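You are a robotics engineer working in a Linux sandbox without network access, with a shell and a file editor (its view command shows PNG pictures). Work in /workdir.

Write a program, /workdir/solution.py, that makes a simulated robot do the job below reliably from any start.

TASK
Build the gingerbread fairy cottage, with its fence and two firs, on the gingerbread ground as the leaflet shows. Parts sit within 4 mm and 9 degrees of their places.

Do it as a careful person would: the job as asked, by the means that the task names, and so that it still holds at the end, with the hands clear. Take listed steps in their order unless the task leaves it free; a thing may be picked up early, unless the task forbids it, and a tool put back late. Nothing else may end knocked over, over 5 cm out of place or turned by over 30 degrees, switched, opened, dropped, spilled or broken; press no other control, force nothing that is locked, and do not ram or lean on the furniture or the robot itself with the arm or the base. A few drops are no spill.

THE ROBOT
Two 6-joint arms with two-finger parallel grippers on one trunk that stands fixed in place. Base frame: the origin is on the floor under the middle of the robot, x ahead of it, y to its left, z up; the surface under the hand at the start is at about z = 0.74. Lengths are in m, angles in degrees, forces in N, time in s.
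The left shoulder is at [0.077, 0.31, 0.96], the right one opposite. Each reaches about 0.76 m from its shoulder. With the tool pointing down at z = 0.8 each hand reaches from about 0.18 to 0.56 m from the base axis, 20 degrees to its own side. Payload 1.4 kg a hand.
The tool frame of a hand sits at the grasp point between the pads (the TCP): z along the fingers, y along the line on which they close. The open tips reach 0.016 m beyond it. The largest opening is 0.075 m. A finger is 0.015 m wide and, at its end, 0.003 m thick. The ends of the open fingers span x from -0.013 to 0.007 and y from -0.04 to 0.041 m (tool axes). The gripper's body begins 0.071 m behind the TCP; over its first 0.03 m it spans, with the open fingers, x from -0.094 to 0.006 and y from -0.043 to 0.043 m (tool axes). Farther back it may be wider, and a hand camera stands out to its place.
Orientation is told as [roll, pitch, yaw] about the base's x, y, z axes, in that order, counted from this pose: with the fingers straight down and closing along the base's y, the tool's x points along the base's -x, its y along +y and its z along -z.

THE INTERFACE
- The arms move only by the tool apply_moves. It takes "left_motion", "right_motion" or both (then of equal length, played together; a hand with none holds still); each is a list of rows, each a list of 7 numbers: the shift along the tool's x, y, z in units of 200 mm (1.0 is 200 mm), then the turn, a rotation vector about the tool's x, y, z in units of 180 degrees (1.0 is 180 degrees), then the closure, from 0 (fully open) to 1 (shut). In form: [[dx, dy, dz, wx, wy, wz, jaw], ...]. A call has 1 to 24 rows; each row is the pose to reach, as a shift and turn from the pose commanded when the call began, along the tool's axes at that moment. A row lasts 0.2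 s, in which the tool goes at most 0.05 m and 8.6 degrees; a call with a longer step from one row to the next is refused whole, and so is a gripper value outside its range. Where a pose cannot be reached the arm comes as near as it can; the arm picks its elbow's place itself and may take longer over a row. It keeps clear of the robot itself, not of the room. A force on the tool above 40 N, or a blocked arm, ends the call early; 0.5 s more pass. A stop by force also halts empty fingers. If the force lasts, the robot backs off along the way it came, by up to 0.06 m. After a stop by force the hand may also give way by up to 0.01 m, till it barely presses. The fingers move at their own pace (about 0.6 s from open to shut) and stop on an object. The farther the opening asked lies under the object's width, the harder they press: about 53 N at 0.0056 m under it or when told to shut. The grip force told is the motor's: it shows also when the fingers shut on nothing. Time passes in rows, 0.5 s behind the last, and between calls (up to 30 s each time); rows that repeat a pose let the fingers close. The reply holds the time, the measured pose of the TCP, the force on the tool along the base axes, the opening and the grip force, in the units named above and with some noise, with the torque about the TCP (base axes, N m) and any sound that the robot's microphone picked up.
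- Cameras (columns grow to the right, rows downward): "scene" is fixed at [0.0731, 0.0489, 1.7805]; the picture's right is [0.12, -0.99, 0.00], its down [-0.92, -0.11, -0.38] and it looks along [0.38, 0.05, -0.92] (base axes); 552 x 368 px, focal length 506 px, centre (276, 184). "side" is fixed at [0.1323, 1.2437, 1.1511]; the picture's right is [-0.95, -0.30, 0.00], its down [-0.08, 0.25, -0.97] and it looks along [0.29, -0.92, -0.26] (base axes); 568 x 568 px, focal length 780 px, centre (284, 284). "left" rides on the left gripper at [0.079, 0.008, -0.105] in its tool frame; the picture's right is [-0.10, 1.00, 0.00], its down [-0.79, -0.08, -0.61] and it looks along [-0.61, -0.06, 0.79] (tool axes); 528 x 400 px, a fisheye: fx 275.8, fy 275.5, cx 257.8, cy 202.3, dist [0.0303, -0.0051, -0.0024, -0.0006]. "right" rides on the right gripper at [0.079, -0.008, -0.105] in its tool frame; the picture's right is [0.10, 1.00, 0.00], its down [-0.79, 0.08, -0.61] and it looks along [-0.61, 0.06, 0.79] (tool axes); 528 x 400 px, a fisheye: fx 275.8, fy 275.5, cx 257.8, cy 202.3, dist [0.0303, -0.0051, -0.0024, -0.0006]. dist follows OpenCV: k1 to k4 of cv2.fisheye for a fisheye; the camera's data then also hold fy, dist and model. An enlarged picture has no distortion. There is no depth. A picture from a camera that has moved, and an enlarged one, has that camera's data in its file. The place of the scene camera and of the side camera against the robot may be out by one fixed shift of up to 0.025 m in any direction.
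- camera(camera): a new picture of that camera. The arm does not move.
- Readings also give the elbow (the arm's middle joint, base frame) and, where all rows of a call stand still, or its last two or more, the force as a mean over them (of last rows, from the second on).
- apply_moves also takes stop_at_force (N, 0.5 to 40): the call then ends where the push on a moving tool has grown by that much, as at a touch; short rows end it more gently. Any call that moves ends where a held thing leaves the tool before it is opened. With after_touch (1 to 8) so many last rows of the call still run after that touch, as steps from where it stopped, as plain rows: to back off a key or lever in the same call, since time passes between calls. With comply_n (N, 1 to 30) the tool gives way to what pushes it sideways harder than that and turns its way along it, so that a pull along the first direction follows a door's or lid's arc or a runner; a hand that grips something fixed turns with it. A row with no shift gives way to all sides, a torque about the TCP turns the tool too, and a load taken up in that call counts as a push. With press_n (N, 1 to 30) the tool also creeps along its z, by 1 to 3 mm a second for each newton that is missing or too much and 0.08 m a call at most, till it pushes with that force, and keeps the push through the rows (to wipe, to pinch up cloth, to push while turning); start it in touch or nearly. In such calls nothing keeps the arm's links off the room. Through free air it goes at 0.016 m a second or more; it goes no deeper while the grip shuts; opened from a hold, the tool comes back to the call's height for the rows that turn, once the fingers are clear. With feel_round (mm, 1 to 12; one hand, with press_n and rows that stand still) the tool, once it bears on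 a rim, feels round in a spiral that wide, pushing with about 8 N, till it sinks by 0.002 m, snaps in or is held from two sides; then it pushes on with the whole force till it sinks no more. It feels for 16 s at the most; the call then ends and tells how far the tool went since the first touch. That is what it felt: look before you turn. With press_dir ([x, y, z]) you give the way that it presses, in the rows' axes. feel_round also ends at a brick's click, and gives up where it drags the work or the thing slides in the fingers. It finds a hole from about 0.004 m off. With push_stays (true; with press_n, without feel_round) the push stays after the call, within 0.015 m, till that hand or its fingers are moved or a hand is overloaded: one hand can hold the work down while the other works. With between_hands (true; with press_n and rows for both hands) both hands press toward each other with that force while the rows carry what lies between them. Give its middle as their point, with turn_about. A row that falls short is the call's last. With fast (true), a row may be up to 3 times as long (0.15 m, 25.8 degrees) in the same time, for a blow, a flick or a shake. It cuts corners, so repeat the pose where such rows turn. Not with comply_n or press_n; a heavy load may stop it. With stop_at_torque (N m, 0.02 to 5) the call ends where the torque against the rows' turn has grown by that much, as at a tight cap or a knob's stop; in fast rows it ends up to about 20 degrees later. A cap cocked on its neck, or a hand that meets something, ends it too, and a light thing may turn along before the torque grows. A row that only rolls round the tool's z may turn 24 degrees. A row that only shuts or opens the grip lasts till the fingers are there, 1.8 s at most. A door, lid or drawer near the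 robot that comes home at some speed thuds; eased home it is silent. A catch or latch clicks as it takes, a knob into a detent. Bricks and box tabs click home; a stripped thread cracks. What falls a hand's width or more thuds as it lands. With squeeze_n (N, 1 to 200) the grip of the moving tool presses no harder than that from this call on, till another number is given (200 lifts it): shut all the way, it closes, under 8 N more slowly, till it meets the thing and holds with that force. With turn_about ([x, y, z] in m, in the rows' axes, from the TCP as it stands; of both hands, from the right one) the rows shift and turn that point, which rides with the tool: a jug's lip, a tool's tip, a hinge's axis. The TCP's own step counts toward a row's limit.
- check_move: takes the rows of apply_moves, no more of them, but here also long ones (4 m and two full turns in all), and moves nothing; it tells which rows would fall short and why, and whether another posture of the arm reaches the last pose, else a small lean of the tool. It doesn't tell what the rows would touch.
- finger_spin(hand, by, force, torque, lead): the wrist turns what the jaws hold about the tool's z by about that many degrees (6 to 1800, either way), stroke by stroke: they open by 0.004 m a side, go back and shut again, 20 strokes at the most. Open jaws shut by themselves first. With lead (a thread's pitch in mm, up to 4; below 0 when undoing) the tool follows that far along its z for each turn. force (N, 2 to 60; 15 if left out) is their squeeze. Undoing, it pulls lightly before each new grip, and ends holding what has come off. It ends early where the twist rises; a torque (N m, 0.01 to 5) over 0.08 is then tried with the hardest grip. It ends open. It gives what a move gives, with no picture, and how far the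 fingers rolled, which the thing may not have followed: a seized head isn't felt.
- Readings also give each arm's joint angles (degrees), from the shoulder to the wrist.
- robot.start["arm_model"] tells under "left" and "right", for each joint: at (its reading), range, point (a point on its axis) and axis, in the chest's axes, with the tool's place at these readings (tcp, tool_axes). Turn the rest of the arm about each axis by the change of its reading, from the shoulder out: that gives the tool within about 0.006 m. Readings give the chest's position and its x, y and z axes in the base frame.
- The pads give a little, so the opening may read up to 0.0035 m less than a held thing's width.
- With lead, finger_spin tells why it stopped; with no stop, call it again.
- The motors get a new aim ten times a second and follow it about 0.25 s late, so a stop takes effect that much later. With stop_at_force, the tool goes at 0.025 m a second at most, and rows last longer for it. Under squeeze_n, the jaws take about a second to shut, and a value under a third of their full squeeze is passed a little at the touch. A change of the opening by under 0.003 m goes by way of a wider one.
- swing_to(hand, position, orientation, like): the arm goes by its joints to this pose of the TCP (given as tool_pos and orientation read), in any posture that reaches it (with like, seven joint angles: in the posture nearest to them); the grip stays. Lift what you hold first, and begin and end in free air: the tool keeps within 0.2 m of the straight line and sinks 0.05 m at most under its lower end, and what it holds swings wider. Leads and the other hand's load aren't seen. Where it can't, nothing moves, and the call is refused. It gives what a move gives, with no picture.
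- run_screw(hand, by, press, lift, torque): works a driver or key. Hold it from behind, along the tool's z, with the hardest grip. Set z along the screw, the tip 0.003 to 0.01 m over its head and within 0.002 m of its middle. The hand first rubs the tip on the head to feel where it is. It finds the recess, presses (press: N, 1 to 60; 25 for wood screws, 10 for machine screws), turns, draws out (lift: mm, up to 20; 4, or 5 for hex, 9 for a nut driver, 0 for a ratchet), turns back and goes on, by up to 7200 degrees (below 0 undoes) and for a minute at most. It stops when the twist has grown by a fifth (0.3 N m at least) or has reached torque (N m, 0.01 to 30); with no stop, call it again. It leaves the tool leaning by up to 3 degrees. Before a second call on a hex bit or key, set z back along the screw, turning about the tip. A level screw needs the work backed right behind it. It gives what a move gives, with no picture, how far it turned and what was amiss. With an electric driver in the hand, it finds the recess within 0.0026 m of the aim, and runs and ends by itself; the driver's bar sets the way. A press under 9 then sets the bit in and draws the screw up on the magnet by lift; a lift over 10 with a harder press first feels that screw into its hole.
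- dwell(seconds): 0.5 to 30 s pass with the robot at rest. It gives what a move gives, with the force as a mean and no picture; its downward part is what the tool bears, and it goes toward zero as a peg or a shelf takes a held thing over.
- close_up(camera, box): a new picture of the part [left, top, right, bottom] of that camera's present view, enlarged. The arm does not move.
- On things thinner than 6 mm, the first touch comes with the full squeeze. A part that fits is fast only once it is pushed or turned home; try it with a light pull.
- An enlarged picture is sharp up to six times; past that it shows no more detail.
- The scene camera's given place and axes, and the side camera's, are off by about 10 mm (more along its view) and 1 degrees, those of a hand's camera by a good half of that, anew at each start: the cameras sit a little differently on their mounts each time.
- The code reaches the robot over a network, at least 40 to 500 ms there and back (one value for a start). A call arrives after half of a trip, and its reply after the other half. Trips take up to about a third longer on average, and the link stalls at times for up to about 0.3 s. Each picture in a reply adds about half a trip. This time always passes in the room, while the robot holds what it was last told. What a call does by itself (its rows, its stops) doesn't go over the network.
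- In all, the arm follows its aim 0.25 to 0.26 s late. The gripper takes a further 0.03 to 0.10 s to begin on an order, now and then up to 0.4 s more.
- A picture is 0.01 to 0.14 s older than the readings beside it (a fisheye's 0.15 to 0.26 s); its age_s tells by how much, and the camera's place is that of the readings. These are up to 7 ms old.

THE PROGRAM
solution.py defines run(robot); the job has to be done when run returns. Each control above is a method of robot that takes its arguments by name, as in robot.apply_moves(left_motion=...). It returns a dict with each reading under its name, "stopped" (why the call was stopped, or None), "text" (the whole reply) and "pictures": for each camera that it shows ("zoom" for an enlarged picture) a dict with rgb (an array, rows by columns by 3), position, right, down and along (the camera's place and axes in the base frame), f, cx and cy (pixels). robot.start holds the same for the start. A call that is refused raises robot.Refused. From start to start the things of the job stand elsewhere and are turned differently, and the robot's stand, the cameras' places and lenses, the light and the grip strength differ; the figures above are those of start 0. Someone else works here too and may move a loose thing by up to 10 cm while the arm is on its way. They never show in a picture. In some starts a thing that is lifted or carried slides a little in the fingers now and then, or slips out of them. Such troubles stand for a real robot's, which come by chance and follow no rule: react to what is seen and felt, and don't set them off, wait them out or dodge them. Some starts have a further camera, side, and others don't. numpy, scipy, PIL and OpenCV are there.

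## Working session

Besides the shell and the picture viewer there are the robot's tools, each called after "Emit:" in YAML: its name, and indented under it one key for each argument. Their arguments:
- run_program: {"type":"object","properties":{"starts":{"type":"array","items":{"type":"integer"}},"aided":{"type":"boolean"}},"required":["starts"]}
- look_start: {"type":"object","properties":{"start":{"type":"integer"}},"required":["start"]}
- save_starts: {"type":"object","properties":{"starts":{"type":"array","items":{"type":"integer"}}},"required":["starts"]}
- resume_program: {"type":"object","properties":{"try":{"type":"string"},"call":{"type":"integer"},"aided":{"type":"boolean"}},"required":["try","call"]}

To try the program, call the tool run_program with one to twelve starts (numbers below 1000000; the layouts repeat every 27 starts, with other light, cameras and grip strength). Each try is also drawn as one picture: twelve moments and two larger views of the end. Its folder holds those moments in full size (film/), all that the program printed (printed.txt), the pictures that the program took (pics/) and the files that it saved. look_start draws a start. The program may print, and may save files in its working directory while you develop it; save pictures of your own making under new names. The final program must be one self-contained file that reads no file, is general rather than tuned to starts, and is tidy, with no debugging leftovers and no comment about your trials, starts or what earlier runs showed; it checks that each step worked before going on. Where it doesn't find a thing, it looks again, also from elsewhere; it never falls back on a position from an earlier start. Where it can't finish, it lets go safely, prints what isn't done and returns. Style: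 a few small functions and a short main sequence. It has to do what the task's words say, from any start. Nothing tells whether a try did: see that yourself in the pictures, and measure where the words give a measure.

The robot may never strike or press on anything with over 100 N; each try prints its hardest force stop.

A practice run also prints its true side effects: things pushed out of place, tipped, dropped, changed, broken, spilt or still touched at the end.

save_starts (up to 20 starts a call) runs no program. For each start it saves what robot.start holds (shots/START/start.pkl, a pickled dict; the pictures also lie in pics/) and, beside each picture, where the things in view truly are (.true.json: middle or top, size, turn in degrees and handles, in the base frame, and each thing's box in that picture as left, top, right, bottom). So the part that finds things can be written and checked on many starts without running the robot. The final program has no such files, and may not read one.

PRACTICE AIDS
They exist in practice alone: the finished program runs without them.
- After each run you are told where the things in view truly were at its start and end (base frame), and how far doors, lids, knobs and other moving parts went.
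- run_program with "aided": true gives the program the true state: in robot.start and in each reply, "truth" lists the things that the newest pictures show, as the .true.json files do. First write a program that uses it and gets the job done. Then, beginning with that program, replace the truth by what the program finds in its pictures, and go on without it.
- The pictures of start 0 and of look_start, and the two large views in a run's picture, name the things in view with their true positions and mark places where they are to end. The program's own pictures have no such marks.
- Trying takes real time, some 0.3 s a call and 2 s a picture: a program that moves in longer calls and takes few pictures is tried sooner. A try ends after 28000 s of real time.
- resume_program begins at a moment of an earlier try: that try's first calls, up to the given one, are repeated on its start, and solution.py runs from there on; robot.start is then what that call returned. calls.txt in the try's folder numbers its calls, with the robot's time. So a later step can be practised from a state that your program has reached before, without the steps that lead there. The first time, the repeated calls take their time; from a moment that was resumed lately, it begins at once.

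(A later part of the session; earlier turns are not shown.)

```bash
cd /workdir; cat src/40_arm.py; cat src/60_look.py
```

```text
# ---------------------------------------------------------------- the arms

LIMITS = np.array([[-148, 173], [-88, 118], [34, 175], [-88, 88], [2, 178], [-118, 118]])
UPPER_ARM, FOREARM, KINK = 264, np.hypot(245, 60), np.arctan2(60, 245)
DOWN = spin(Y, 180)
WIDEST = 75
NIP = np.array([[0, 0, 13]])  # the point of the tool between the fingertips
STRIDE = 1.49  # fingers that shut gently do so in steps of this length
SLACK = 0.35  # empty fingers show less force than this
STICK = np.array([0.6, 1, 1.2, 1, 0.9, 0.9])  # how far each joint's aim has to move before the joint follows
SOFTNESS = np.array([1, 1, 1, 8, 8, 8])  # how far each joint yields to the same torque
LAG = np.array([0.08, 0.3, 0.1, 0.1, 0.2, 0.12])  # how far a slowly moving joint trails its aim


def chain(side, q):
    """The frames of shoulder, elbow, forearm's end, wrist and tool at the joint angles q."""
    q = np.moveaxis(q, -1, 0)
    shoulder = shift(60, 300 * side, 960) @ spin(Z, -side * q[0]) @ shift(20) @ spin(Y, q[1])
    elbow = shoulder @ shift(z=UPPER_ARM) @ spin(Y, q[2])
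    bend = elbow @ shift(-60, 0, 245) @ spin(Y, q[3])
    wrist = bend @ shift(z=74) @ spin(X, side * (90 - q[4]))
    return shoulder, elbow, bend, wrist, wrist @ spin(Z, -side * q[5]) @ shift(44, 0, 166.5)


def joints(side, T):
    """The joint angles for tool poses; too far a pose gives a straight elbow."""
    x, y, z = np.moveaxis(put(T, np.array([[-44, 0, -166.5]]))[..., 0, :] - (60, 300 * side, 960), -1, 0)
    turn = np.arctan2(y, x)
    R = spin(Z, -np.degrees(turn)) @ T
    pitch = np.arctan2(R[..., 0, 2], R[..., 2, 2]) % (2 * np.pi)
    lean, roll = np.arcsin(-R[..., 1, 2].clip(-1, 1)), np.arctan2(R[..., 1, 0], R[..., 1, 1])
    out, up = np.hypot(x, y) - 20 - 74 * np.sin(pitch), z - 74 * np.cos(pitch)
    fold = np.arccos(((out ** 2 + up ** 2 - UPPER_ARM ** 2 - FOREARM ** 2) / (2 * UPPER_ARM * FOREARM)).clip(-1, 1))
    lift = np.arctan2(out, up) - np.arctan2(FOREARM * np.sin(fold), UPPER_ARM + FOREARM * np.cos(fold))
    angles = -side * turn, lift, fold + KINK, pitch - lift - fold - KINK, np.pi / 2 - side * lean, -side * roll
    return np.degrees(np.stack(angles, -1))


def ease(q):
    """How many degrees the joints keep from their limits."""
    return np.minimum(q - LIMITS[:, 0], LIMITS[:, 1] - q).min(-1)


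def box_distance(points, low, high):
    return np.maximum(np.subtract(low, points), points - high).max(-1)


class Hand:
    """The shape of a gripper with its camera, in the tool's frame."""
    middle, radius, covers = np.array([0, 0, -95]), 135, ()
    corners = np.r_[grid((-97, 7), (-45, 45), (-69, -100)), grid((70, 92), (-15, 15), (-109,)), grid((109,), (-15, 15), (-128, -145)),
                    grid((-76, -12), (-32, 32), (-205,))]

    def __init__(self, opening):
        self.opening = opening
        self.tips = grid((-7, 7), (-opening / 2 - 3, opening / 2 + 3), (16,))

    def distance(self, points):
        x, y, z = np.moveaxis(points, -1, 0)
        side, back = np.abs(y) - self.opening / 2, np.interp(z, (-62, -47, -26, 16), (-95, -65, -41, -7))
        finger = np.max([x - 7, 0.75 * (back - x), z - 16, -71 - z, -side, side - 3 - 0.15 * (16 - z)], 0)
        motor = np.max([np.hypot(x + 44, y) - 32, z + 100, -205 - z], 0)
        boxes = [box_distance(points, *ends) for ends in (((-97, -45, -100), (7, 45, -69)),
                 ((66, -20, -148), (111, 20, -104)), ((-44, -15, -145), (65, 15, -120)))]
        return np.min([finger, motor, *boxes], 0)

    def cloud(self):
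        points = grid(np.arange(-97, 112, 8), np.arange(-56, 57, 8), np.arange(-200, 17, 8))
        fingers = grid((-6, 6), (-self.opening / 2 - 2, self.opening / 2 + 2), np.arange(16, -40, -5))
        return np.r_[points[np.abs(self.distance(points) + 3) < 4], self.tips, fingers]


@functools.cache
def hand(opening):
    return Hand(opening)


def camera_pose(picture):
    T = pose(np.multiply(picture["position"], 1000))
    T[:3, :3] = Rotation.from_matrix(np.transpose([picture[k] for k in ("right", "down", "along")])).as_matrix()
    return T


class Arm:
    """One arm. q is what its motors read and aim is what they were last told; T is where the tool truly is."""

    def __init__(self, robot, name):
        self.robot, self.name, self.side = robot, name, 1 if name == "left" else -1
        self.offset, self.base, self.cast = np.zeros(6), np.eye(4), np.zeros(2)
        self.load = self.grasp = None
        self.bound = np.zeros((0, 4, 4))  # poses of the tool that it is about to take
        self.read(robot.start)
        self.aim, self.opening = self.q, self.width
        self.lens = robot.start["pictures"][name]
        self.mount = self.told_mount = inv(self.T) @ camera_pose(self.lens)

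    def told(self, q):
        return chain(self.side, q)[-1]

    def tool(self, q):
        return self.base @ self.told(q + self.offset)

    def solve(self, T):
        return joints(self.side, inv(self.base) @ T) - self.offset

    @property
    def T(self):
        return self.tool(self.q)

    @property
    def hand(self):
        return hand(round(max(self.opening, self.width)))

    @property
    def grip(self):
        return Grip(self.load.shape, self.grasp, max(self.width + 1, 7), gap=6)

    def balls(self, q):
        """The middles of balls of 50 mm radius that cover the links."""
        _, elbow, bend, wrist, _ = (self.base @ link for link in chain(self.side, q + self.offset))
        return np.concatenate([put(elbow, np.array([[0, 0, -90], [0, 0, 0], [-60, 0, 70], [-60, 0, 150]])),
                               put(bend, np.array([[0, 0, 0], [-60, 0, 74]])), put(wrist, np.zeros((1, 3)))], -2)

    def give(self, way):
        """How the joints yield to a push on the tool that moves it a millimetre along the way."""
        levers = (self.tool(self.q + np.eye(6)) - self.T)[:, :3, 3] @ way
        return SOFTNESS * levers / (SOFTNESS @ levers ** 2)

    def call(self, control, **arguments):
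        try:
            return getattr(self.robot, control)(**arguments)
        except self.robot.Refused as refusal:
            raise Trouble(f"the {self.name} arm refused: {refusal}") from refusal

    def read(self, reply):
        told = pose(np.multiply(reply[self.name + "_tool_pos"], 1000))
        told[:3, :3] = Rotation.from_euler("xyz", reply[self.name + "_orientation"], degrees=True).as_matrix()
        self.note(told @ DOWN)
        self.width, self.squeeze = reply[self.name + "_width"] * 1000, reply[self.name + "_finger_force"]

    def note(self, told):
        self.q = joints(self.side, told)
        if self.load:
            self.load.T = self.T @ inv(self.grasp)

    def anchor(self):
        """Tells the arm to stay where it is, so that its aim is known."""
        self.aim, T = self.q, self.told(self.q)
        angles = Rotation.from_matrix((T @ inv(DOWN))[:3, :3]).as_euler("xyz", degrees=True)
        self.read(self.call("swing_to", hand=self.name, position=(T[:3, 3] / 1000).tolist(), orientation=angles.tolist()))

    def effort(self, path):
        """How much of a row each step from the present aim along the joint angles takes at full pace."""
        path = np.r_[[self.aim], path]
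        T = self.told(path)
        steps = gap(T[:-1], T[1:])
        return np.max([norm(steps[:, :3]) / 46, norm(steps[:, 3:]) / 8, np.abs(np.diff(path, axis=0)).max(1) / 12], 0)

    def play(self, path, **options):
        """Plays joint angles, one set to a row unless the step is too long."""
        path = np.concatenate([np.linspace(a, b, int(0.96 * rows) + 2)[1:] for a, b, rows in zip([self.aim, *path], path, self.effort(path))])
        for part in np.array_split(path, -(-len(path) // 24)):
            steps = gap(self.told(self.aim), self.told(part)) / (200, 200, 200, 180, 180, 180)
            rows = np.c_[steps, np.full(len(steps), np.clip(1 - self.opening / WIDEST, 0, 1))]
            reply = self.call("apply_moves", **{self.name + "_motion": rows.tolist()}, **options)
            self.aim = part[-1]
            self.read(reply)
            halted = reply["stopped"] or next((key for key in reply if "out of reach" in key), None)
            if halted or self.load and self.squeeze < SLACK:
                self.read(self.call("dwell", seconds=2))
            if halted:
                self.anchor()
            if self.load and self.squeeze < SLACK:
                lost, self.load = self.load, None
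                raise Trouble(f"the {lost.shape.name} slipped out of the {self.name} hand")
            if halted:
                raise Trouble(f"the {self.name} arm was stopped: {halted}")

    def follow(self, path, pace=1.0, rest=0):
        """Goes along close-set joint angles, starting and ending gently."""
        marks = np.r_[0, np.cumsum(self.effort(path) + 1e-9)]
        rows = np.cumsum([0.5] + [1] * int(marks[-1] / pace) + [0.5] + [0] * rest)
        self.play(np.transpose([np.interp(rows / rows[-1] * marks[-1], marks, column) for column in np.r_[[self.aim], path].T]))

    def slide(self, T, pace=0.6, rest=0):
        """Takes the tool straight to the pose, or as far as the joints allow."""
        start = self.tool(self.aim)
        path = self.solve(start @ nudge(np.linspace(0, gap(start, T), 12)))
        possible = np.logical_and.accumulate(ease(path) >= min(ease(self.aim) - 0.1, 0))
        self.follow(path[possible], pace, rest)
        if not possible.all():
            raise Trouble(f"the {self.name} arm is at the end of its reach")

    def stroke(self, start, end, beyond, trim):
        """Goes slowly from start to end and some mm beyond, so that every joint arrives with its friction taken up.

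        trim is added to the joints' aim. Gives how far beyond the end the tool got, and the joints' miss apart from that.
        """
        way = unit(end[:3, 3] - start[:3, 3])
        first, last, far = self.solve(np.array([start, end, pose(way * beyond) @ end]))
        sense = np.where(last - first > -0.02, 1, -1)
        first -= sense * np.maximum(0, STICK - 0.6 * np.abs(last - first))
        self.play(np.r_[[first], np.linspace(first, last, 8), np.linspace(last, far, 4)[1:]] + sense * LAG + trim)
        passed = way @ (self.T - end)[:3, 3]
        return passed, self.solve(pose(way * passed) @ end) - self.q

    def close_in(self, start, end, beyond, trim, leeway, point=np.eye(4)):
        """Repeats a stroke and mends the trim, until a point that rides with the tool arrives within the leeway of its line."""
        for _ in range(4):
            passed, miss = self.stroke(start, end, beyond, trim)
            in_line = norm(gap(self.tool(self.q + miss) @ point, self.T @ point)[:3] / leeway) < 1
            if passed > -1.5 and in_line or passed < -4 - norm((end - start)[:3, 3]):
                break
            trim += 0.75 * miss
            beyond += 1.5 * (-6 < passed < -1)
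        return passed

    def jaws(self, opening, rows=1):
        self.opening = opening
        self.play([self.aim] * rows)

    def poise(self):
        """Opens the fingers anew until they stand just as they were told."""
        wanted = self.opening
        for _ in range(8):
            if abs(self.width - wanted) > 0.32:
                self.jaws(wanted + 4)
                self.jaws(wanted)

    def clasp(self, width, force):
        """Shuts the fingers gently and only a little beyond the width, for the parts crush. Tells if they hold something.

        Where a part yields under them, the call ends early and is repeated.
        """
        for opening in width - 3, width - 3.1, width - 3.35:
            self.opening = opening
            for _ in range(3):
                with contextlib.suppress(Trouble):
                    self.play([self.aim] * 10, squeeze_n=force)
                    break
            if self.squeeze > 0.3 * force:
                return self.width < width + 3
            self.jaws(width + 6)
        return False

    def photo(self, target, radius):
        """An enlarged picture of a ball of space."""
        x, y, z = put(inv(self.T @ self.mount), target[None])[0]
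        size = np.array(self.lens["rgb"].shape[1::-1])
        spot = self.lens["f"] * np.arctan2(np.hypot(x, y), z) * unit(np.array([x, y])) + (self.lens["cx"], self.lens["cy"])
        half = np.clip(self.lens["f"] * np.arctan2(radius, norm(np.array([x, y, z]))), 40, 190)
        spot = spot.clip(half, size - half)
        box = np.r_[spot - half, spot + half].round().tolist()
        picture = self.call("close_up", camera=self.name, box=box)["pictures"]["zoom"]
        self.note(camera_pose(picture) @ inv(self.told_mount))
        return picture
# ---------------------------------------------------------------- looking

def snap(room, arm, target, radius):
    picture, hands = arm.photo(target, radius), [(hand(round(each.width)), each.T) for each in room.arms]
    return View(picture, arm.T @ arm.mount, target, hands, DENTED if room.handled else COLOURS, arm.cast)


def rows_between(q, others):
    """Roughly how many rows the way between postures takes."""
    return np.abs((others - q) / (5, 5, 6, 8, 8, 8)).max(-1)


def free_stands(room, arm, target, near, far, count=120):
    """Postures that see the target and are clear of everything, the nearest first, with the camera's places."""
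    for farther in 1, 1.4, 2:
        q, eyes = room.stands(arm, target, near, far * farther)
        order = np.argsort(rows_between(arm.q, q) + RANDOM.exponential(12, len(q)))[:round(count * farther ** 2)]
        order = order[room.clearance(arm, q[order], room.obstacles(arm)) > 25] if len(q) else order
        if len(order):
            return q[order], eyes[order]
    raise Trouble(f"the {arm.name} camera finds no place to look from")


def overlook(room, arm, target, radius, heading):
    """A picture of a patch of the table, steeply from above and as nearly as can be along the heading."""
    q, eyes = free_stands(room, arm, target, 1.5 * radius, 2.3 * radius, 300)
    astray = np.degrees(np.arccos(unit(eyes - target) @ (spin(Z, heading) @ spin(Y, -35))[:3, 2]))
    room.travel(arm, q[np.argmax(norm(eyes - target) / radius * 20 - astray - rows_between(arm.q, q) / 3)], rest=1)
    return snap(room, arm, target, radius)


def vantage(room, arm, parts, target, radius, eyes_before=()):
    """Moves the camera to where it tells most about the parts, beyond what earlier pictures tell."""
    q, eyes = free_stands(room, arm, target, max(170, 2.2 * radius), max(330, 3.5 * radius), 200)
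    other = room.other(arm)
    blockers = room.blockers(but=parts) + [(part.shape, part.T) for part in parts] + [(other.hand, other.T)]
    told = np.array([[insight(part.shape, part.T, eye, blockers, target, radius) for part in parts] for eye in [*eyes_before, *thin(eyes, 45)]])
    merit = np.linalg.slogdet(0.3 * np.eye(6) + told[:len(eyes_before)].sum(0) + told[len(eyes_before):])[1].sum(1)
    q = thin(q, 45)
    room.travel(arm, q[np.argmax(merit - 0.04 * rows_between(arm.q, q))], rest=1)


def calibrate(room, sightings):
    """Finds the ground's pose, and each arm's joint offsets, camera mount and base, that explain the sightings."""
    first = room.ground.T
    usual = np.r_[0, 0.6, np.zeros(14), -0.55, 0]
    leeway = np.r_[0.7, 0.5, 0.6, 4, 3, 3.5, 5, 5, 9, 0.5, 0.5, 0.5, 20, 10, 5, 0.5, 0.4, 0.1]

    def errors(numbers):
        T = room.ground.T = first @ nudge(numbers[36:])
        rows = [numbers[:36], [(T[2, 3] - LAWN) / 0.5], T[:2, 2] / 0.002]
        for arm, own in zip(room.arms, usual + leeway * numbers[:36].reshape(2, 18)):
            foot = shift(60, 300 * arm.side, 960)
            arm.offset, arm.mount, arm.base = own[:6], arm.told_mount @ nudge(own[6:12]), foot @ nudge(own[12:]) @ inv(foot)
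            rows.append((arm.tool(REST) - arm.told(REST))[:3, 3] / 6)
            if sightings[arm]:
                q, seen = map(np.array, zip(*sightings[arm]))
                rows.append((gap(T, arm.tool(q) @ arm.mount @ seen) / np.repeat([0.7, 0.15], 3)).ravel())
        return np.concatenate(rows)

    errors(least_squares(errors, np.zeros(42), loss="soft_l1", f_scale=2).x)


def glimpse(robot):
    """Roughly where the fixed camera sees the ground; failing that, the middle of the table."""
    middle, picture = np.array([460, 50, LAWN]), robot.camera(camera="scene")["pictures"]["scene"]
    view = View(picture, camera_pose(picture), middle)
    T, rating, _ = best_pose(GROUND, guesses(view, GROUND, rests(GROUND)), [view])
    return np.r_[T[:2, 3], LAWN] if rating > 0.6 else middle


def sight_ground(room, view, rough):
    """The ground's pose in the camera's frame, or None. rough is how unsure it is, from 0 to 1, or None for anywhere."""
    best, seen = 0.5, None
    for _ in range(3):
        if room.ground.T is None or rough is None:
            poses = guesses(view, GROUND, rests(GROUND))
        else:
            poses = room.ground.T @ nudge(RANDOM.normal(size=(8000, 6)) * (30, 30, 10, 2, 2, 3) * rough)
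        for T in seek(GROUND, poses, np.array([6, 6, 10, 2, 2, 3]), [view])[0][:2] if len(poses) and best < 0.65 else ():
            (T,), agreement = fit([(GROUND, T, (30, 30, 30, 6, 6, 6), FIRM)], [view], reaches=(8, 6, 4, 3, 2, 1.5, 1, 1))
            if agreement.min() > best:
                best, seen = agreement.min(), inv(view.T) @ T
    return seen


def colour_cast(view, seen):
    """How the lawn's colour differs from the usual, in a view that shows the ground at the pose seen."""
    layers = sample(view.layers, view.pixels(put(seen, grid(range(-120, 121, 10), range(-80, 81, 10), (0,))))[None])[0]
    return np.median(layers[likeness(layers, COLOURS["lawn"]) > 0.1, :2], 0) - COLOURS["lawn"][:2]


def learn_arms(room, lead):
    """Finds the ground, and from how it looks in several postures learns where the hands and cameras truly are, and how they see."""
    sightings = {arm: [] for arm in room.arms}
    for arm in room.arms:
        for look in range(20):
            target = lead + RANDOM.normal(size=3) * (12, 12, 0) * look if room.ground.T is None else room.ground.T[:3, 3]
            rough = 0.4 if sightings[arm] else 1
            q, _ = free_stands(room, arm, target, 280, 420, 300)
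            novelty = np.min([norm((q - old) * (1, 1, 1, 1, 1, 0.6)) for old, _ in sightings[arm] + [(arm.q, 0)]], 0)
            room.travel(arm, q[np.argmax(novelty * bool(look) - rows_between(arm.q, q))], rest=1)
            view = snap(room, arm, target, 160 + 50 * rough)
            seen = sight_ground(room, view, rough)
            if seen is not None:
                sightings[arm].append((arm.q, seen))
                arm.cast += colour_cast(view, seen)
                room.ground.T = view.T @ seen if room.ground.T is None else room.ground.T
                calibrate(room, sightings)
                room.fence_off_leaflet()
            if len(sightings[arm]) == 6:
                break
        else:
            raise Trouble("the ground is not to be found")
        room.park(arm)
```

```bash
cd /workdir; cat lk; cat dev/log.py; cat dev/resume.py; ls tries | tail -12; sed -n 262,285p src/80_work.py
```

```text
#!/bin/bash
# lk run from to [pattern]: key lines of the log
grep -E "${4:-pull|towed|plan|RETRY|STATE built|clasp}" /workdir/runs/$1/log.txt | sed 's/cpu *[0-9]* //; s/  */ /g; s/\[ /[/g; s/ \]/]/g; s/-0\. /0 /g; s/\. / /g' | awk -v a=$2 -v b=$3 '$1>=a && $1<=b' | cut -c1-${5:-130} | uniq -f2
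import sys
np.set_printoptions(precision=1, suppress=True, linewidth=200)
_log = open('log.txt', 'w'); _ms = open('meas.pkl', 'wb'); SPY = None; ROOM = None
def L(*a): print(f'{SPY.n:4d} {SPY.t:6.0f} cpu{time.process_time():4.0f}', *a, file=_log, flush=True)
def wrap(owner, name, after):
    old = owner[name] if isinstance(owner, dict) else getattr(owner, name)
    def new(*a, **k):
        try: r = old(*a, **k)
        except Trouble as e: L(name, 'TROUBLE', e); raise
        after(r, *a, **k); return r
    owner.__setitem__(name, new) if isinstance(owner, dict) else setattr(owner, name, new)
G_ = globals()
def state(room):
    return dict(arms=[{k: getattr(a, k) for k in ('offset', 'cast', 'base', 'mount', 'told_mount', 'aim', 'q', 'opening', 'width', 'grasp', 'lens')} for a in room.arms],
                loads=[room.parts.index(a.load) if a.load else None for a in room.arms], ground=room.ground.T, parts=[{k: v for k, v in vars(p).items() if k not in ('shape', 'th')} for p in room.parts], colours=room.handled, leaflet=room.leaflet, racks=room.racks, boards=room.boards, table=room.table)
def restore(room, s):
    for a, d, k in zip(room.arms, s['arms'], s['loads']): a.__dict__.update(d); a.load = None if k is None else room.parts[k]
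    room.ground.T, room.leaflet = s['ground'], s['leaflet']
    room.handled = s['colours'] is True or isinstance(s['colours'], dict) and s['colours'] == DENTED
    for p, e in zip(room.parts, s['parts']):
        vars(p).update(e)
        if p.place is not None: p.place = next(pl for st in LEAFLET for _, pl, _ in st if np.allclose(pl, p.place))
    if 'table' in s: room.racks, room.boards, room.table = s['racks'], s['boards'], s['table']
    elif room.parts[0].T is not None:
        room.racks = points_on(Part(next(p.shape for p in room.parts if p.shape.name == n), T) for n, T in s['racks']); e = points_on([room.ground, *room.parts])[:, :2]; e = np.r_[e, room.racks[:, :2]]; room.table = e.min(0), e.max(0)
def keep(room, tag): L('STATE', tag); pickle.dump(state(room), open(f'state{SPY.n}.pkl', 'wb'))
def _snap(v, room, arm, *a): v.call = SPY.n; v.truth = SPY.truth
wrap(G_, 'snap', _snap)
_LASTFIT = [None]
wrap(G_, 'fit', lambda r, *a, **k: _LASTFIT.__setitem__(0, r))
_measure = measure
def measure(room, parts, views, **k):
    before = [p.T for p in parts]; ok = _measure(room, parts, views, **k); ag = _LASTFIT[0][1]
    L('measure', ok, [v.call for v in views], *[f'{p.shape.name} {np.array2string(a, precision=2)} moved {gap(b @ pose(p.shape.middle), p.T @ pose(p.shape.middle))}' for p, b, a in zip(parts, before, ag)])
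    pickle.dump(dict(n=SPY.n, ok=ok, names=[p.shape.name for p in parts], before=before, squash=[p.squash for p in parts], after=[p.T for p in parts], views=[(v.call, v.T, v.range, [(getattr(s, 'name', None) or s.opening, T) for s, T in v.blockers]) for v in views]), _ms); _ms.flush()
    return ok
wrap(G_, 'best_pose', lambda r, shape, poses, views: r[1] > 0.8 and r[2] > .25 and L(' pose', shape.name, [getattr(v, 'call', 0) for v in views], put(r[0], shape.middle[None])[0], f'{r[1]:.2f} {r[2]:.2f}'))
wrap(G_, 'identify', lambda r, room, arm, wanted, lead, views: L('identify', lead.shape.name, r, 'left', sum(p.T is None for p in wanted)))
def _plan(h, room, part, *a, **k):
    if room is not ROOM: return
    t = ''
    while isinstance(h, Hold): g = h.grip; t += f' {h.arm.name} w{g.width:.0f} tips {put(g.T, np.array([[0, 0, 16]]))[0]} z {np.array2string(g.T[:3, 2], precision=2)} cost {h.cost:.1f};'; h = h.then
    L('plan', part.shape.name, t)
wrap(G_, 'plan', _plan)
wrap(Arm, 'stroke', lambda r, arm, start, end, beyond, trim: L(f'  stroke passed {r[0]:.1f} sq {arm.width:.1f}/{arm.squeeze:.0f}', 'load' if arm.load else 'tool', gap(end @ inv(arm.grasp), arm.load.T) if arm.load else gap(end, arm.T), 'F', SPY.last[arm.name + '_contact_force']))
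for _n in ('push_home', 'start_in', 'lay_on'):
    wrap(G_, _n, lambda r, *a, _n=_n: (lambda arm, part, goal, *_: L('  ' + _n, r, gap(goal, part.T), 'F', SPY.last[arm.name + '_contact_force']))(*a[_n == 'start_in':]))
def _seated(r, room, part):
    off = offset(room, part, part.shape.middle)
    if norm(off[:3]) < 60: L('seated', part.shape.name, r, off)
wrap(G_, 'seated', _seated)
wrap(G_, 'straighten', lambda r, room, part, v: L('straightened', part.shape.name))
wrap(G_, 'best_pull', lambda r, room, *a: L('pull', r, room.ground.T[:2, 3], round(np.degrees(np.arctan2(room.ground.T[1, 0], room.ground.T[0, 0])))))
wrap(G_, 'bring_near', lambda r, room, **k: keep(room, 'drawn'))
wrap(G_, 'tow', lambda r, room, riders, ways, pull, v: L('towed', riders[0].shape.name, pull, riders[0].centre, [a.q - a.aim for a in room.arms]))
wrap(G_, 'let_go', lambda r, room, arm, g: L('  let_go', arm.name, round(arm.opening)))
for _n in ('approach', 'meeting', 'vantage', 'locate_ground', 'search_again', 'set_down'): wrap(G_, _n, lambda *a, **k: None)
def true_errors():
    things = [(t, *truth_pose(t)) for t in SPY.truth or ()]; G = [T for t, s, T in things if s is GROUND]; out = []
    for t, s, T in things if G else ():
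        if s is None or s is GROUND: continue
        c = put(inv(G[0]), np.array([t['centre']]) * 1e3)[0]
        off = min((c - put(p, s.middle[None])[0] for step in LEAFLET for sh, p, _ in step if sh is s), key=norm)
        if norm(off) < 40: out.append(f"{s.name[:4]}{np.array2string(off, precision=0)}t{t['tilt']}")
    return ' '.join(out)
wrap(G_, 'carry_in', lambda r, room, part, *a, **k: L('TRUE', true_errors()))
wrap(G_, 'build', lambda r, room, part, **k: keep(room, ('checked ' if k else 'built ') + part.shape.name))
wrap(Arm, 'clasp', lambda r, arm, w, f: L(f'  clasp {w:.0f} -> {arm.width:.1f}', SPY.last[arm.name + '_finger_force']))
wrap(G_, 'survey', lambda r, room: keep(room, 'surveyed'))
wrap(G_, 'learn_arms', lambda r, room, lead: (keep(room, 'learnt'), L([a.cast.round(2).tolist() for a in room.arms], [(a.offset, gap(a.told_mount, a.mount)) for a in room.arms])))
_init = Room.__init__
def _roominit(self, robot):
    global ROOM
    _init(self, robot); ROOM = self
Room.__init__ = _roominit
_run = run
def run(robot):
    global SPY
    SPY = Spy(robot)
    try: _run(SPY)
    except Enough: pass
    except Exception: traceback.print_exc(file=sys.stdout)
    L('end'); print(f'end t={SPY.t:.0f} calls={SPY.n} cpu={time.process_time():.0f} built={sum(p.built for p in ROOM.parts)}', true_errors())
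class Enough(Exception): pass
MAXT = [16]; _print = print
def print(*a, **k):
    _print(*a, **k)
    if 'trying again' in str(a[0]):
        L('RETRY', *a); MAXT[0] -= 1
        if not MAXT[0] or SPY.t > 2600: raise Enough
_play = Arm.play
def _play2(arm, path, **k):
    _play(arm, path, **k)
    if 'stop_at_force' in k: L('    tow', arm.T[:3, 3], 'F', SPY.last[arm.name + '_contact_force'], arm.aim - arm.q)
Arm.play = _play2
_s = pickle.load(open(f'/workdir/runs/{RESUME[0]}/state{RESUME[1]}.pkl', 'rb'))
_first = pickle.load(open(f'/workdir/runs/{RESUME[0]}/calls.pkl', 'rb'))[2]
_init2 = Room.__init__
def _init3(self, robot):
    robot.n = RESUME[1]
    robot.start = {**_first, **robot.start, 'truth': _first.get('truth'), 'pictures': {n: a['lens'] for n, a in zip(('left', 'right'), _s['arms'])}}
    _init2(self, robot); restore(self, _s)
Room.__init__ = _init3
def learn_arms(room, lead): pass
def glimpse(robot): pass
if _s['parts'][0]['T'] is not None:
    def survey(room): pass
if _s['parts'][0]['place'] is not None:
    def allot(room): pass
    def bring_near(room): pass
    for _p in _s['parts']:
        _p['place'] = next(pl for st in LEAFLET for _, pl, _ in st if np.allclose(pl, _p['place']))

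def allowed_pulls(room):
    """The shifts of the ground that table, racks and boards allow, each with what speaks against it."""
    x, y = room.ground.T[:2, 3]
    brink = room.boards[:, 0].min(initial=room.table[0][0] + 35) + 35  # any nearer, and the ground might tip off the table
    to_racks, to_boards = (min(wanted, berth(room, 0 * Z, points) - 2) for wanted, points in ((22, room.racks), (6, room.boards)))
    stuck = {part for part in strays(room) if not pickups(room, part)}
    for pull in grid(np.arange(max(335, brink), max(470, x + 10), 20) - x, np.arange(-160, 161, 20), (0,)):
        rubs, shoves = (berth(room, pull - short * unit(pull), room.boards) < to_boards for short in (12, 30))
        aside, clear = in_way(room, pull), berth(room, pull, room.racks) > to_racks and not shoves
        if norm(pull) > 20 and -50 < y + pull[1] < 160 and clear and stuck.isdisjoint(aside):
            yield pull, norm(pull) / 100 + 5 * len(aside) + 3 * rubs + max(brink + 60 - x - pull[0], 0) / 6


def best_pull(room, reluctance):
    """The shift of the ground that makes the rest of the job easiest; none if it gains little."""
    todo = [part for part in room.parts if not part.built]
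    pulls, drawbacks = map(np.array, zip((0 * Z, -reluctance), *thin(list(allowed_pulls(room)), 700 // (len(todo) + 2))))
    ahead, costs = 0, drawbacks
    scatter = np.exp(-(norm(pulls[1:, None] - pulls) / 24) ** 2)  # a pull does not end just where it should
    again = 14 + np.maximum(388 - room.ground.T[0, 3] - pulls[:, 0], 0) / 1.5  # close to the trunk it is hard to shift it again
    for part in todo[::-1]:
        ahead = rehearse(room, part, pose(pulls) @ room.ground.T) + np.minimum(ahead, costs.min() + again)
        costs = np.r_[ahead[0], scatter @ ahead / scatter.sum(1)] + drawbacksls: cannot access 'tries': No such file or directory
```

```bash
cd /workdir; for s in 206 199 192 198 213 193 201; do echo == $s; f=$(ls -d tries/056_start$s 2>/dev/null || ls -d */056_start$s); grep -n "ridge roll" $f/printed.txt | head -3 | cut -c1-160; grep -c "" $f/printed.txt; done
```

```text
== 206
1
== 199
1:the ridge roll does not go in; trying again
2:the ridge roll slipped out of the right hand; trying again
3:the fingers missed the ridge roll; trying again
4
== 192
2
== 198
1
== 213
2:something is in the way of the fingers at the ridge roll; trying again
6
== 193
5
== 201
4
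```

```bash
cd /workdir; for s in 206 199; do echo == $s; a=$(grep "plan ridge" runs/056_start$s/log.txt | head -1 | awk '{print $1}'); b=$(grep -E "STATE built ridge|RETRY the ridge roll does" runs/056_start$s/log.txt | head -1 | awk '{print $1}'); ./lk 056_start$s $a $b "plan|stroke|lay_on|seated|measure|let_go|clasp" 150 | head -60; done
```

```text
== 206
 379 766 measure True [379] ridge roll [0.82] moved [-1.5 0 0.4 0.3 0.3 0.]
 379 766 plan ridge roll right w13 tips [0 0.7 -2.8] z [0 -0.71 -0.71] cost 6.6;
 382 776 measure True [379, 382] ridge roll [0.83 0.8] moved [-0.5 0.6 -0.6 0.2 0 0.]
 385 782 stroke passed 1.8 sq 25.5/0 tool [1.6 -0.2 1.8 -0.1 0.2 -0.] F [0.0, -0.7, 1.2]
 386 785 clasp 12 -> 11.0 3.5
 391 794 measure True [390, 391] ridge roll [0.72 0.61] moved [0.4 0.1 -0.6 0.2 0.3 0.2] ground [0.78 0.71] moved [0.9 -0.5 0.2 0 0 -0.]
 393 799 stroke passed -1.1 sq 11.0/3 load [1 1.4 -0.7 0 -0.1 0.1] F [-0.4, -0.4, 0.1]
 393 799 lay_on True [0.3 4.3 -0.7 0 -0.1 0.1] F [-0.4, -0.4, 0.1]
 395 799 measure True [394, 395] ridge roll [0.38 0.66] moved [-0.1 0 -0.5 -0.1 -0.2 -0.1] ground [0.8 0.65] moved [-1.8 -1.2 -0.3 0 0 -0.1]
 395 799 seated ridge roll False [1.7 4.4 -2.3 -0.2 -0.1 0.]
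 397 802 measure True [397, 394, 395] ridge roll [0.39 0.37 0.68] moved [0 0 0.1 -0.1 0 -0.3] ground [0.82 0.81 0.65] moved [0.2 -0.2 0.1 0 0 0.1]
 397 802 seated ridge roll False [1.4 4.3 -2.5 -0.2 -0.1 -0.]
 399 805 measure True [399, 397, 394, 395] ridge roll [0.67 0.41 0.37 0.65] moved [0 -0.1 -0.4 0 0 -0.9] ground [0.85 0.81 0.81 0.62] moved [-0.5 0.2 
 399 805 seated ridge roll False [1.8 4.3 -2.6 -0.2 -0.2 -0.]
 402 812 stroke passed -2.5 sq 11.0/3 load [-1.3 2.3 -1.9 0.3 0.1 -0.6] F [0.6, 1.8, 1.7]
 403 815 stroke passed -2.3 sq 11.0/3 load [0.4 2.5 -1.5 0.6 -0.2 0.3] F [0.0, 2.2, 2.7]
 404 818 stroke passed -2.4 sq 11.0/3 load [-0.7 2.3 -1.3 0.2 -0.2 -0.2] F [2.7, 6.8, 3.9]
 405 821 stroke passed -1.7 sq 11.0/3 load [-0.9 1.5 1.2 -0.1 0.4 -0.2] F [-0.3, -0.8, 2.9]
 405 821 lay_on True [-1.5 4.5 1.2 -0.1 0.4 -0.2] F [-0.3, -0.8, 2.9]
 407 821 measure True [406, 407] ridge roll [0.7 0.75] moved [0 0.3 0.3 0.1 0.1 0.4] ground [0.82 0.64] moved [-0.3 -0.2 0.1 0 0 -0.1]
 407 821 seated ridge roll False [-1.7 4.3 1.6 0 0.6 0.]
 409 824 measure True [409, 406, 407] ridge roll [0.54 0.71 0.75] moved [0 0 0 0 0 0.4] ground [0.74 0.82 0.61] moved [0.5 0.2 -0.4 0 0 0.1]
 409 824 seated ridge roll False [-2.2 4.6 1.7 0 0.5 0.]
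 411 826 measure True [411, 409, 406, 407] ridge roll [0.43 0.54 0.72 0.79] moved [0 -0.1 0 -0.1 0 0.1] ground [0.69 0.75 0.82 0.61] moved [-0.3 0 0.1
 411 826 seated ridge roll False [-1.9 4.5 1.7 -0.1 0.4 0.]
 414 833 stroke passed -3.6 sq 11.0/3 load [-0.5 3.6 1.6 -0.2 -0.1 0.5] F [3.3, 6.1, 2.7]
 415 836 stroke passed -2.9 sq 11.0/3 load [-1 2.7 -0.6 0.1 -0.1 -0.3] F [2.6, 3.0, 2.5]
 416 839 stroke passed -2.1 sq 11.0/3 load [-1 1.9 -0.1 0.3 0.1 0.] F [-4.9, -8.3, 0.3]
 417 842 stroke passed -1.2 sq 11.0/3 load [1.2 1.5 0.5 -0.3 0.1 0.4] F [3.4, 5.1, 4.5]
 417 842 lay_on True [0.6 4.4 0.5 -0.3 0.1 0.4] F [3.4, 5.1, 4.5]
 419 842 measure True [418, 419] ridge roll [0.34 0.72] moved [0 0.4 1.2 -0.6 -0.1 -0.4] ground [0.68 0.66] moved [-0.1 -0.6 0.3 0 0 -0.1]
 419 842 seated ridge roll True [0.8 3.4 1.1 -0.9 0.2 0.]
 423 849 let_go right 50
 425 849 measure True [424, 425] ridge roll [0.47 0.81] moved [-2.6 -0.6 2.3 0.3 -0.5 12.9] ground [0.68 0.66] moved [-0.4 -0.2 1.4 0 0 0.1]
 425 849 seated ridge roll True [-0.7 1.7 3.1 -0.6 -0.3 -0.]
== 199
 425 785 measure True [425] ridge roll [0.84] moved [-1.1 1.6 -0.3 0.1 -0.5 0.]
 425 785 plan ridge roll 
 428 795 measure True [425, 428] ridge roll [0.83 0.71] moved [2.4 1.5 0.9 -1.1 0.8 0.]
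 431 800 stroke passed -1.4 sq 24.8/0 tool [-0.3 0.1 -1.4 -0.1 0.1 0.1] F [-8.3, -1.2, 2.5]
 432 803 clasp 12 -> 10.5 4.2
 439 818 let_go right 50
 441 820 measure True [441] ground [0.75] moved [0.4 -2.7 -0.2 -0.1 0 -0.1]
 443 823 measure True [443] ridge roll [0.81] moved [-1.8 0.8 -1 -1.3 1.9 -26.]
 443 823 plan ridge roll right w13 tips [0 -1 -22.9] z [0 -0.87 -0.5] cost 5.6;
 446 830 measure True [443, 446] ridge roll [0.76 0.71] moved [1.6 -1.4 -0.4 -2.6 -1.3 -0.1]
 449 836 stroke passed 2.6 sq 25.6/0 tool [-0.4 -0.4 2.6 0.2 -0.1 -0.2] F [-0.4, 0.3, 0.4]
 450 839 clasp 12 -> 9.9 6.0
 455 847 measure True [454, 455] ridge roll [0.62 0.75] moved [-0.1 1.1 -4.7 1 0.3 -0.2] ground [0.84 0.68] moved [0.2 3.7 -0.1 0.1 0 -0.1]
 457 852 stroke passed -2.3 sq 9.8/6 load [-2.8 1.5 -2.1 0.7 0.2 -0.8] F [0.3, 0.5, 1.4]
 458 854 stroke passed -3.2 sq 9.9/6 load [0 3.3 -1.7 0.3 0 0.2] F [0.4, 0.1, 2.8]
 459 858 stroke passed -3.4 sq 9.9/6 load [0.2 3.5 0.6 0 -0.1 0.1] F [-0.2, -0.1, 2.4]
 460 860 stroke passed -3.1 sq 9.9/5 load [-0.6 3.1 0.4 0.1 0.1 0.1] F [-2.1, -1.5, 2.7]
 460 860 lay_on False [-1.3 6 0.4 0.1 0.1 0.1] F [-2.1, -1.5, 2.7]
 463 862 measure True [462, 463] ridge roll [0.62 0.74] moved [0 0.2 0.1 -0.2 -0.1 -0.3] ground [0.85 0.72] moved [-0.7 -0.5 0.9 0 0 0.1]
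 465 866 stroke passed -2.9 sq 9.9/6 load [-0.3 3 0.2 -0.2 0.2 0.1] F [0.9, 0.0, 1.9]
 466 870 stroke passed -0.9 sq 9.8/5 load [-2.5 0.4 -0.9 0 -0.2 -0.3] F [0.9, 1.0, 1.0]
 467 872 stroke passed -3.6 sq 9.9/6 load [0.7 3.9 1.3 -0.2 -0.1 0.2] F [-0.5, -0.4, 1.6]
 468 875 stroke passed -2.7 sq 9.9/6 load [0.2 2.8 -0.2 0.2 0.1 -0.] F [0.7, 0.5, 2.3]
 468 875 lay_on False [-0.5 5.7 -0.2 0.2 0.1 -0.] F [0.7, 0.5, 2.3]
 471 877 measure True [470, 471] ridge roll [0.67 0.76] moved [0 0.2 0.1 0.1 -0.1 -0.2] ground [0.84 0.73] moved [0 0.1 -0.1 0 0 -0.]
 473 881 stroke passed -0.8 sq 9.8/6 load [-3.1 0.1 -0.7 0 0.2 -0.4] F [2.0, 0.6, 1.5]
 474 884 stroke passed -3.6 sq 9.9/6 load [1.2 4 0.7 -0.2 -0.1 0.4] F [-2.8, -2.1, 0.6]
 475 888 stroke passed -3.4 sq 9.9/5 load [-0.2 3.4 0.5 0.1 -0.1 0.1] F [-0.8, -1.8, 2.9]
 476 890 stroke passed -3.5 sq 9.9/6 load [-0.6 3.4 0.5 0 0.2 0.] F [0.4, 0.2, 3.8]
 476 890 lay_on False [-1.3 6.4 0.5 0 0.2 0.] F [0.4, 0.2, 3.8]
 479 892 measure True [478, 479] ridge roll [0.6 0.73] moved [-0.1 0 0.2 0.2 0 -0.3] ground [0.85 0.71] moved [0.3 0.1 0.1 0 0 -0.]
 481 896 stroke passed -3.5 sq 9.9/6 load [-0.1 3.6 -0.4 0 -0.1 0.] F [1.9, 0.9, 3.4]
 482 900 stroke passed -1.5 sq 9.8/6 load [-3.3 0.7 -1.6 0.3 0 -0.5] F [1.7, 0.7, 1.4]
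 483 902 stroke passed -1.5 sq 9.9/6 load [2.4 2 0.8 -0.1 0 0.6] F [2.1, 0.8, 2.9]
 484 905 stroke passed -2.9 sq 9.9/6 load [-1 2.7 0.4 0 0.3 -0.2] F [0.3, -0.3, 3.8]
 484 905 lay_on False [-1.7 5.7 0.4 0 0.3 -0.2] F [0.3, -0.3, 3.8]
 487 907 measure True [486, 487] ridge roll [0.63 0.74] moved [0.1 -0.1 0 -0.1 0 -0.4] ground [0.84 0.72] moved [-0.1 -0.1 0.2 0 0 0.]
 489 912 stroke passed -3.7 sq 9.9/5 load [-0.2 3.9 1.2 -0.5 -0.1 0.1] F [1.8, 1.1, 2.0]
 490 914 stroke passed -3.4 sq 9.9/6 load [-1 3.3 -0.1 -0.1 0 0.3] F [1.2, 0.5, 1.7]
 491 918 stroke passed -3.0 sq 9.9/5 load [-0.7 2.9 -0.3 0.3 -0.2 0.1] F [1.6, 1.4, 3.0]
 492 920 stroke passed -0.3 sq 9.8/6 load [-3.5 -0.6 -1.8 0.6 0.1 -0.9] F [0.4, 0.7, 2.0]
 492 920 lay_on True [-4.1 2.3 -1.8 0.6 0.1 -0.9] F [0.4, 0.7, 2.0]
 494 920 measure True [493, 494] ridge roll [0.63 0.74] moved [0 0.2 0 -0.4 0.1 -0.6] ground [0.86 0.7] moved [0.7 -0.6 -0.5 0 0 -0.]
 494 920 seated ridge roll False [-4.7 2.7 -2.3 0 0.1 -0.]
 496 923 measure True [496, 493, 494] ridge roll [0.55 0.64 0.69] moved [0 0.2 -0.4 -0.2 0 -0.2] ground [0.84 0.84 0.69] moved [0 0 0 0 0 -0.]
 496 923 seated ridge roll False [-4.7 2.9 -2.7 -0.2 0.2 -0.]
 498 926 measure True [498, 496, 493, 494] ridge roll [0.31 0.53 0.65 0.68] moved [0.1 0 0.1 0.1 0 0.2] ground [0.78 0.83 0.84 0.69] moved [0 0 0 0 0 
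 498 926 seated ridge roll False [-4.6 2.9 -2.6 -0.1 0.1 -0.]
 501 932 stroke passed -3.2 sq 9.9/6 load [1.8 3.9 1.2 -0.6 -0.2 0.5] F [0.2, -0.4, 1.9]
 502 935 stroke passed -3.3 sq 9.9/5 load [-0.1 3.3 -0.5 0.3 0.1 0.1] F [4.7, 5.0, 4.0]
 503 938 stroke passed -2.9 sq 9.9/6 load [-1.1 2.8 0.1 0 0.1 -0.2] F [0.9, 0.7, 3.6]
 504 941 stroke passed -3.3 sq 9.9/6 load [-1.4 3 -0.3 0.3 -0.2 0.1] F [4.8, 4.2, 4.6]
 504 941 lay_on False [-2.1 5.9 -0.3 0.3 -0.2 0.1] F [4.8, 4.2, 4.6]
 507 943 measure True [506, 507] ridge roll [0.54 0.68] moved [-0.1 -0.2 0 0 0 0.] ground [0.79 0.69] moved [-0.8 0.6 0.2 0 0 0.1]
 509 947 stroke passed -4.1 sq 9.9/6 load [0.1 4.3 0 -0.3 0.1 0.] F [-4.1, -4.2, -0.6]
 510 950 stroke passed -3.7 sq 9.9/6 load [0.4 4 0.9 -0.3 0.1 0.1] F [-0.9, 0.8, 2.4]
 511 953 stroke passed -3.6 sq 9.9/6 load [-1.2 3.4 -0.5 0.1 0 -0.2] F [3.8, 3.8, 3.4]
 512 956 stroke passed -3.8 sq 9.9/6 load [-0.5 3.7 0.2 0 -0.1 0.1] F [1.3, -0.6, 1.4]
 512 956 lay_on False [-1.2 6.7 0.2 0 -0.1 0.1] F [1.3, -0.6, 1.4]
```

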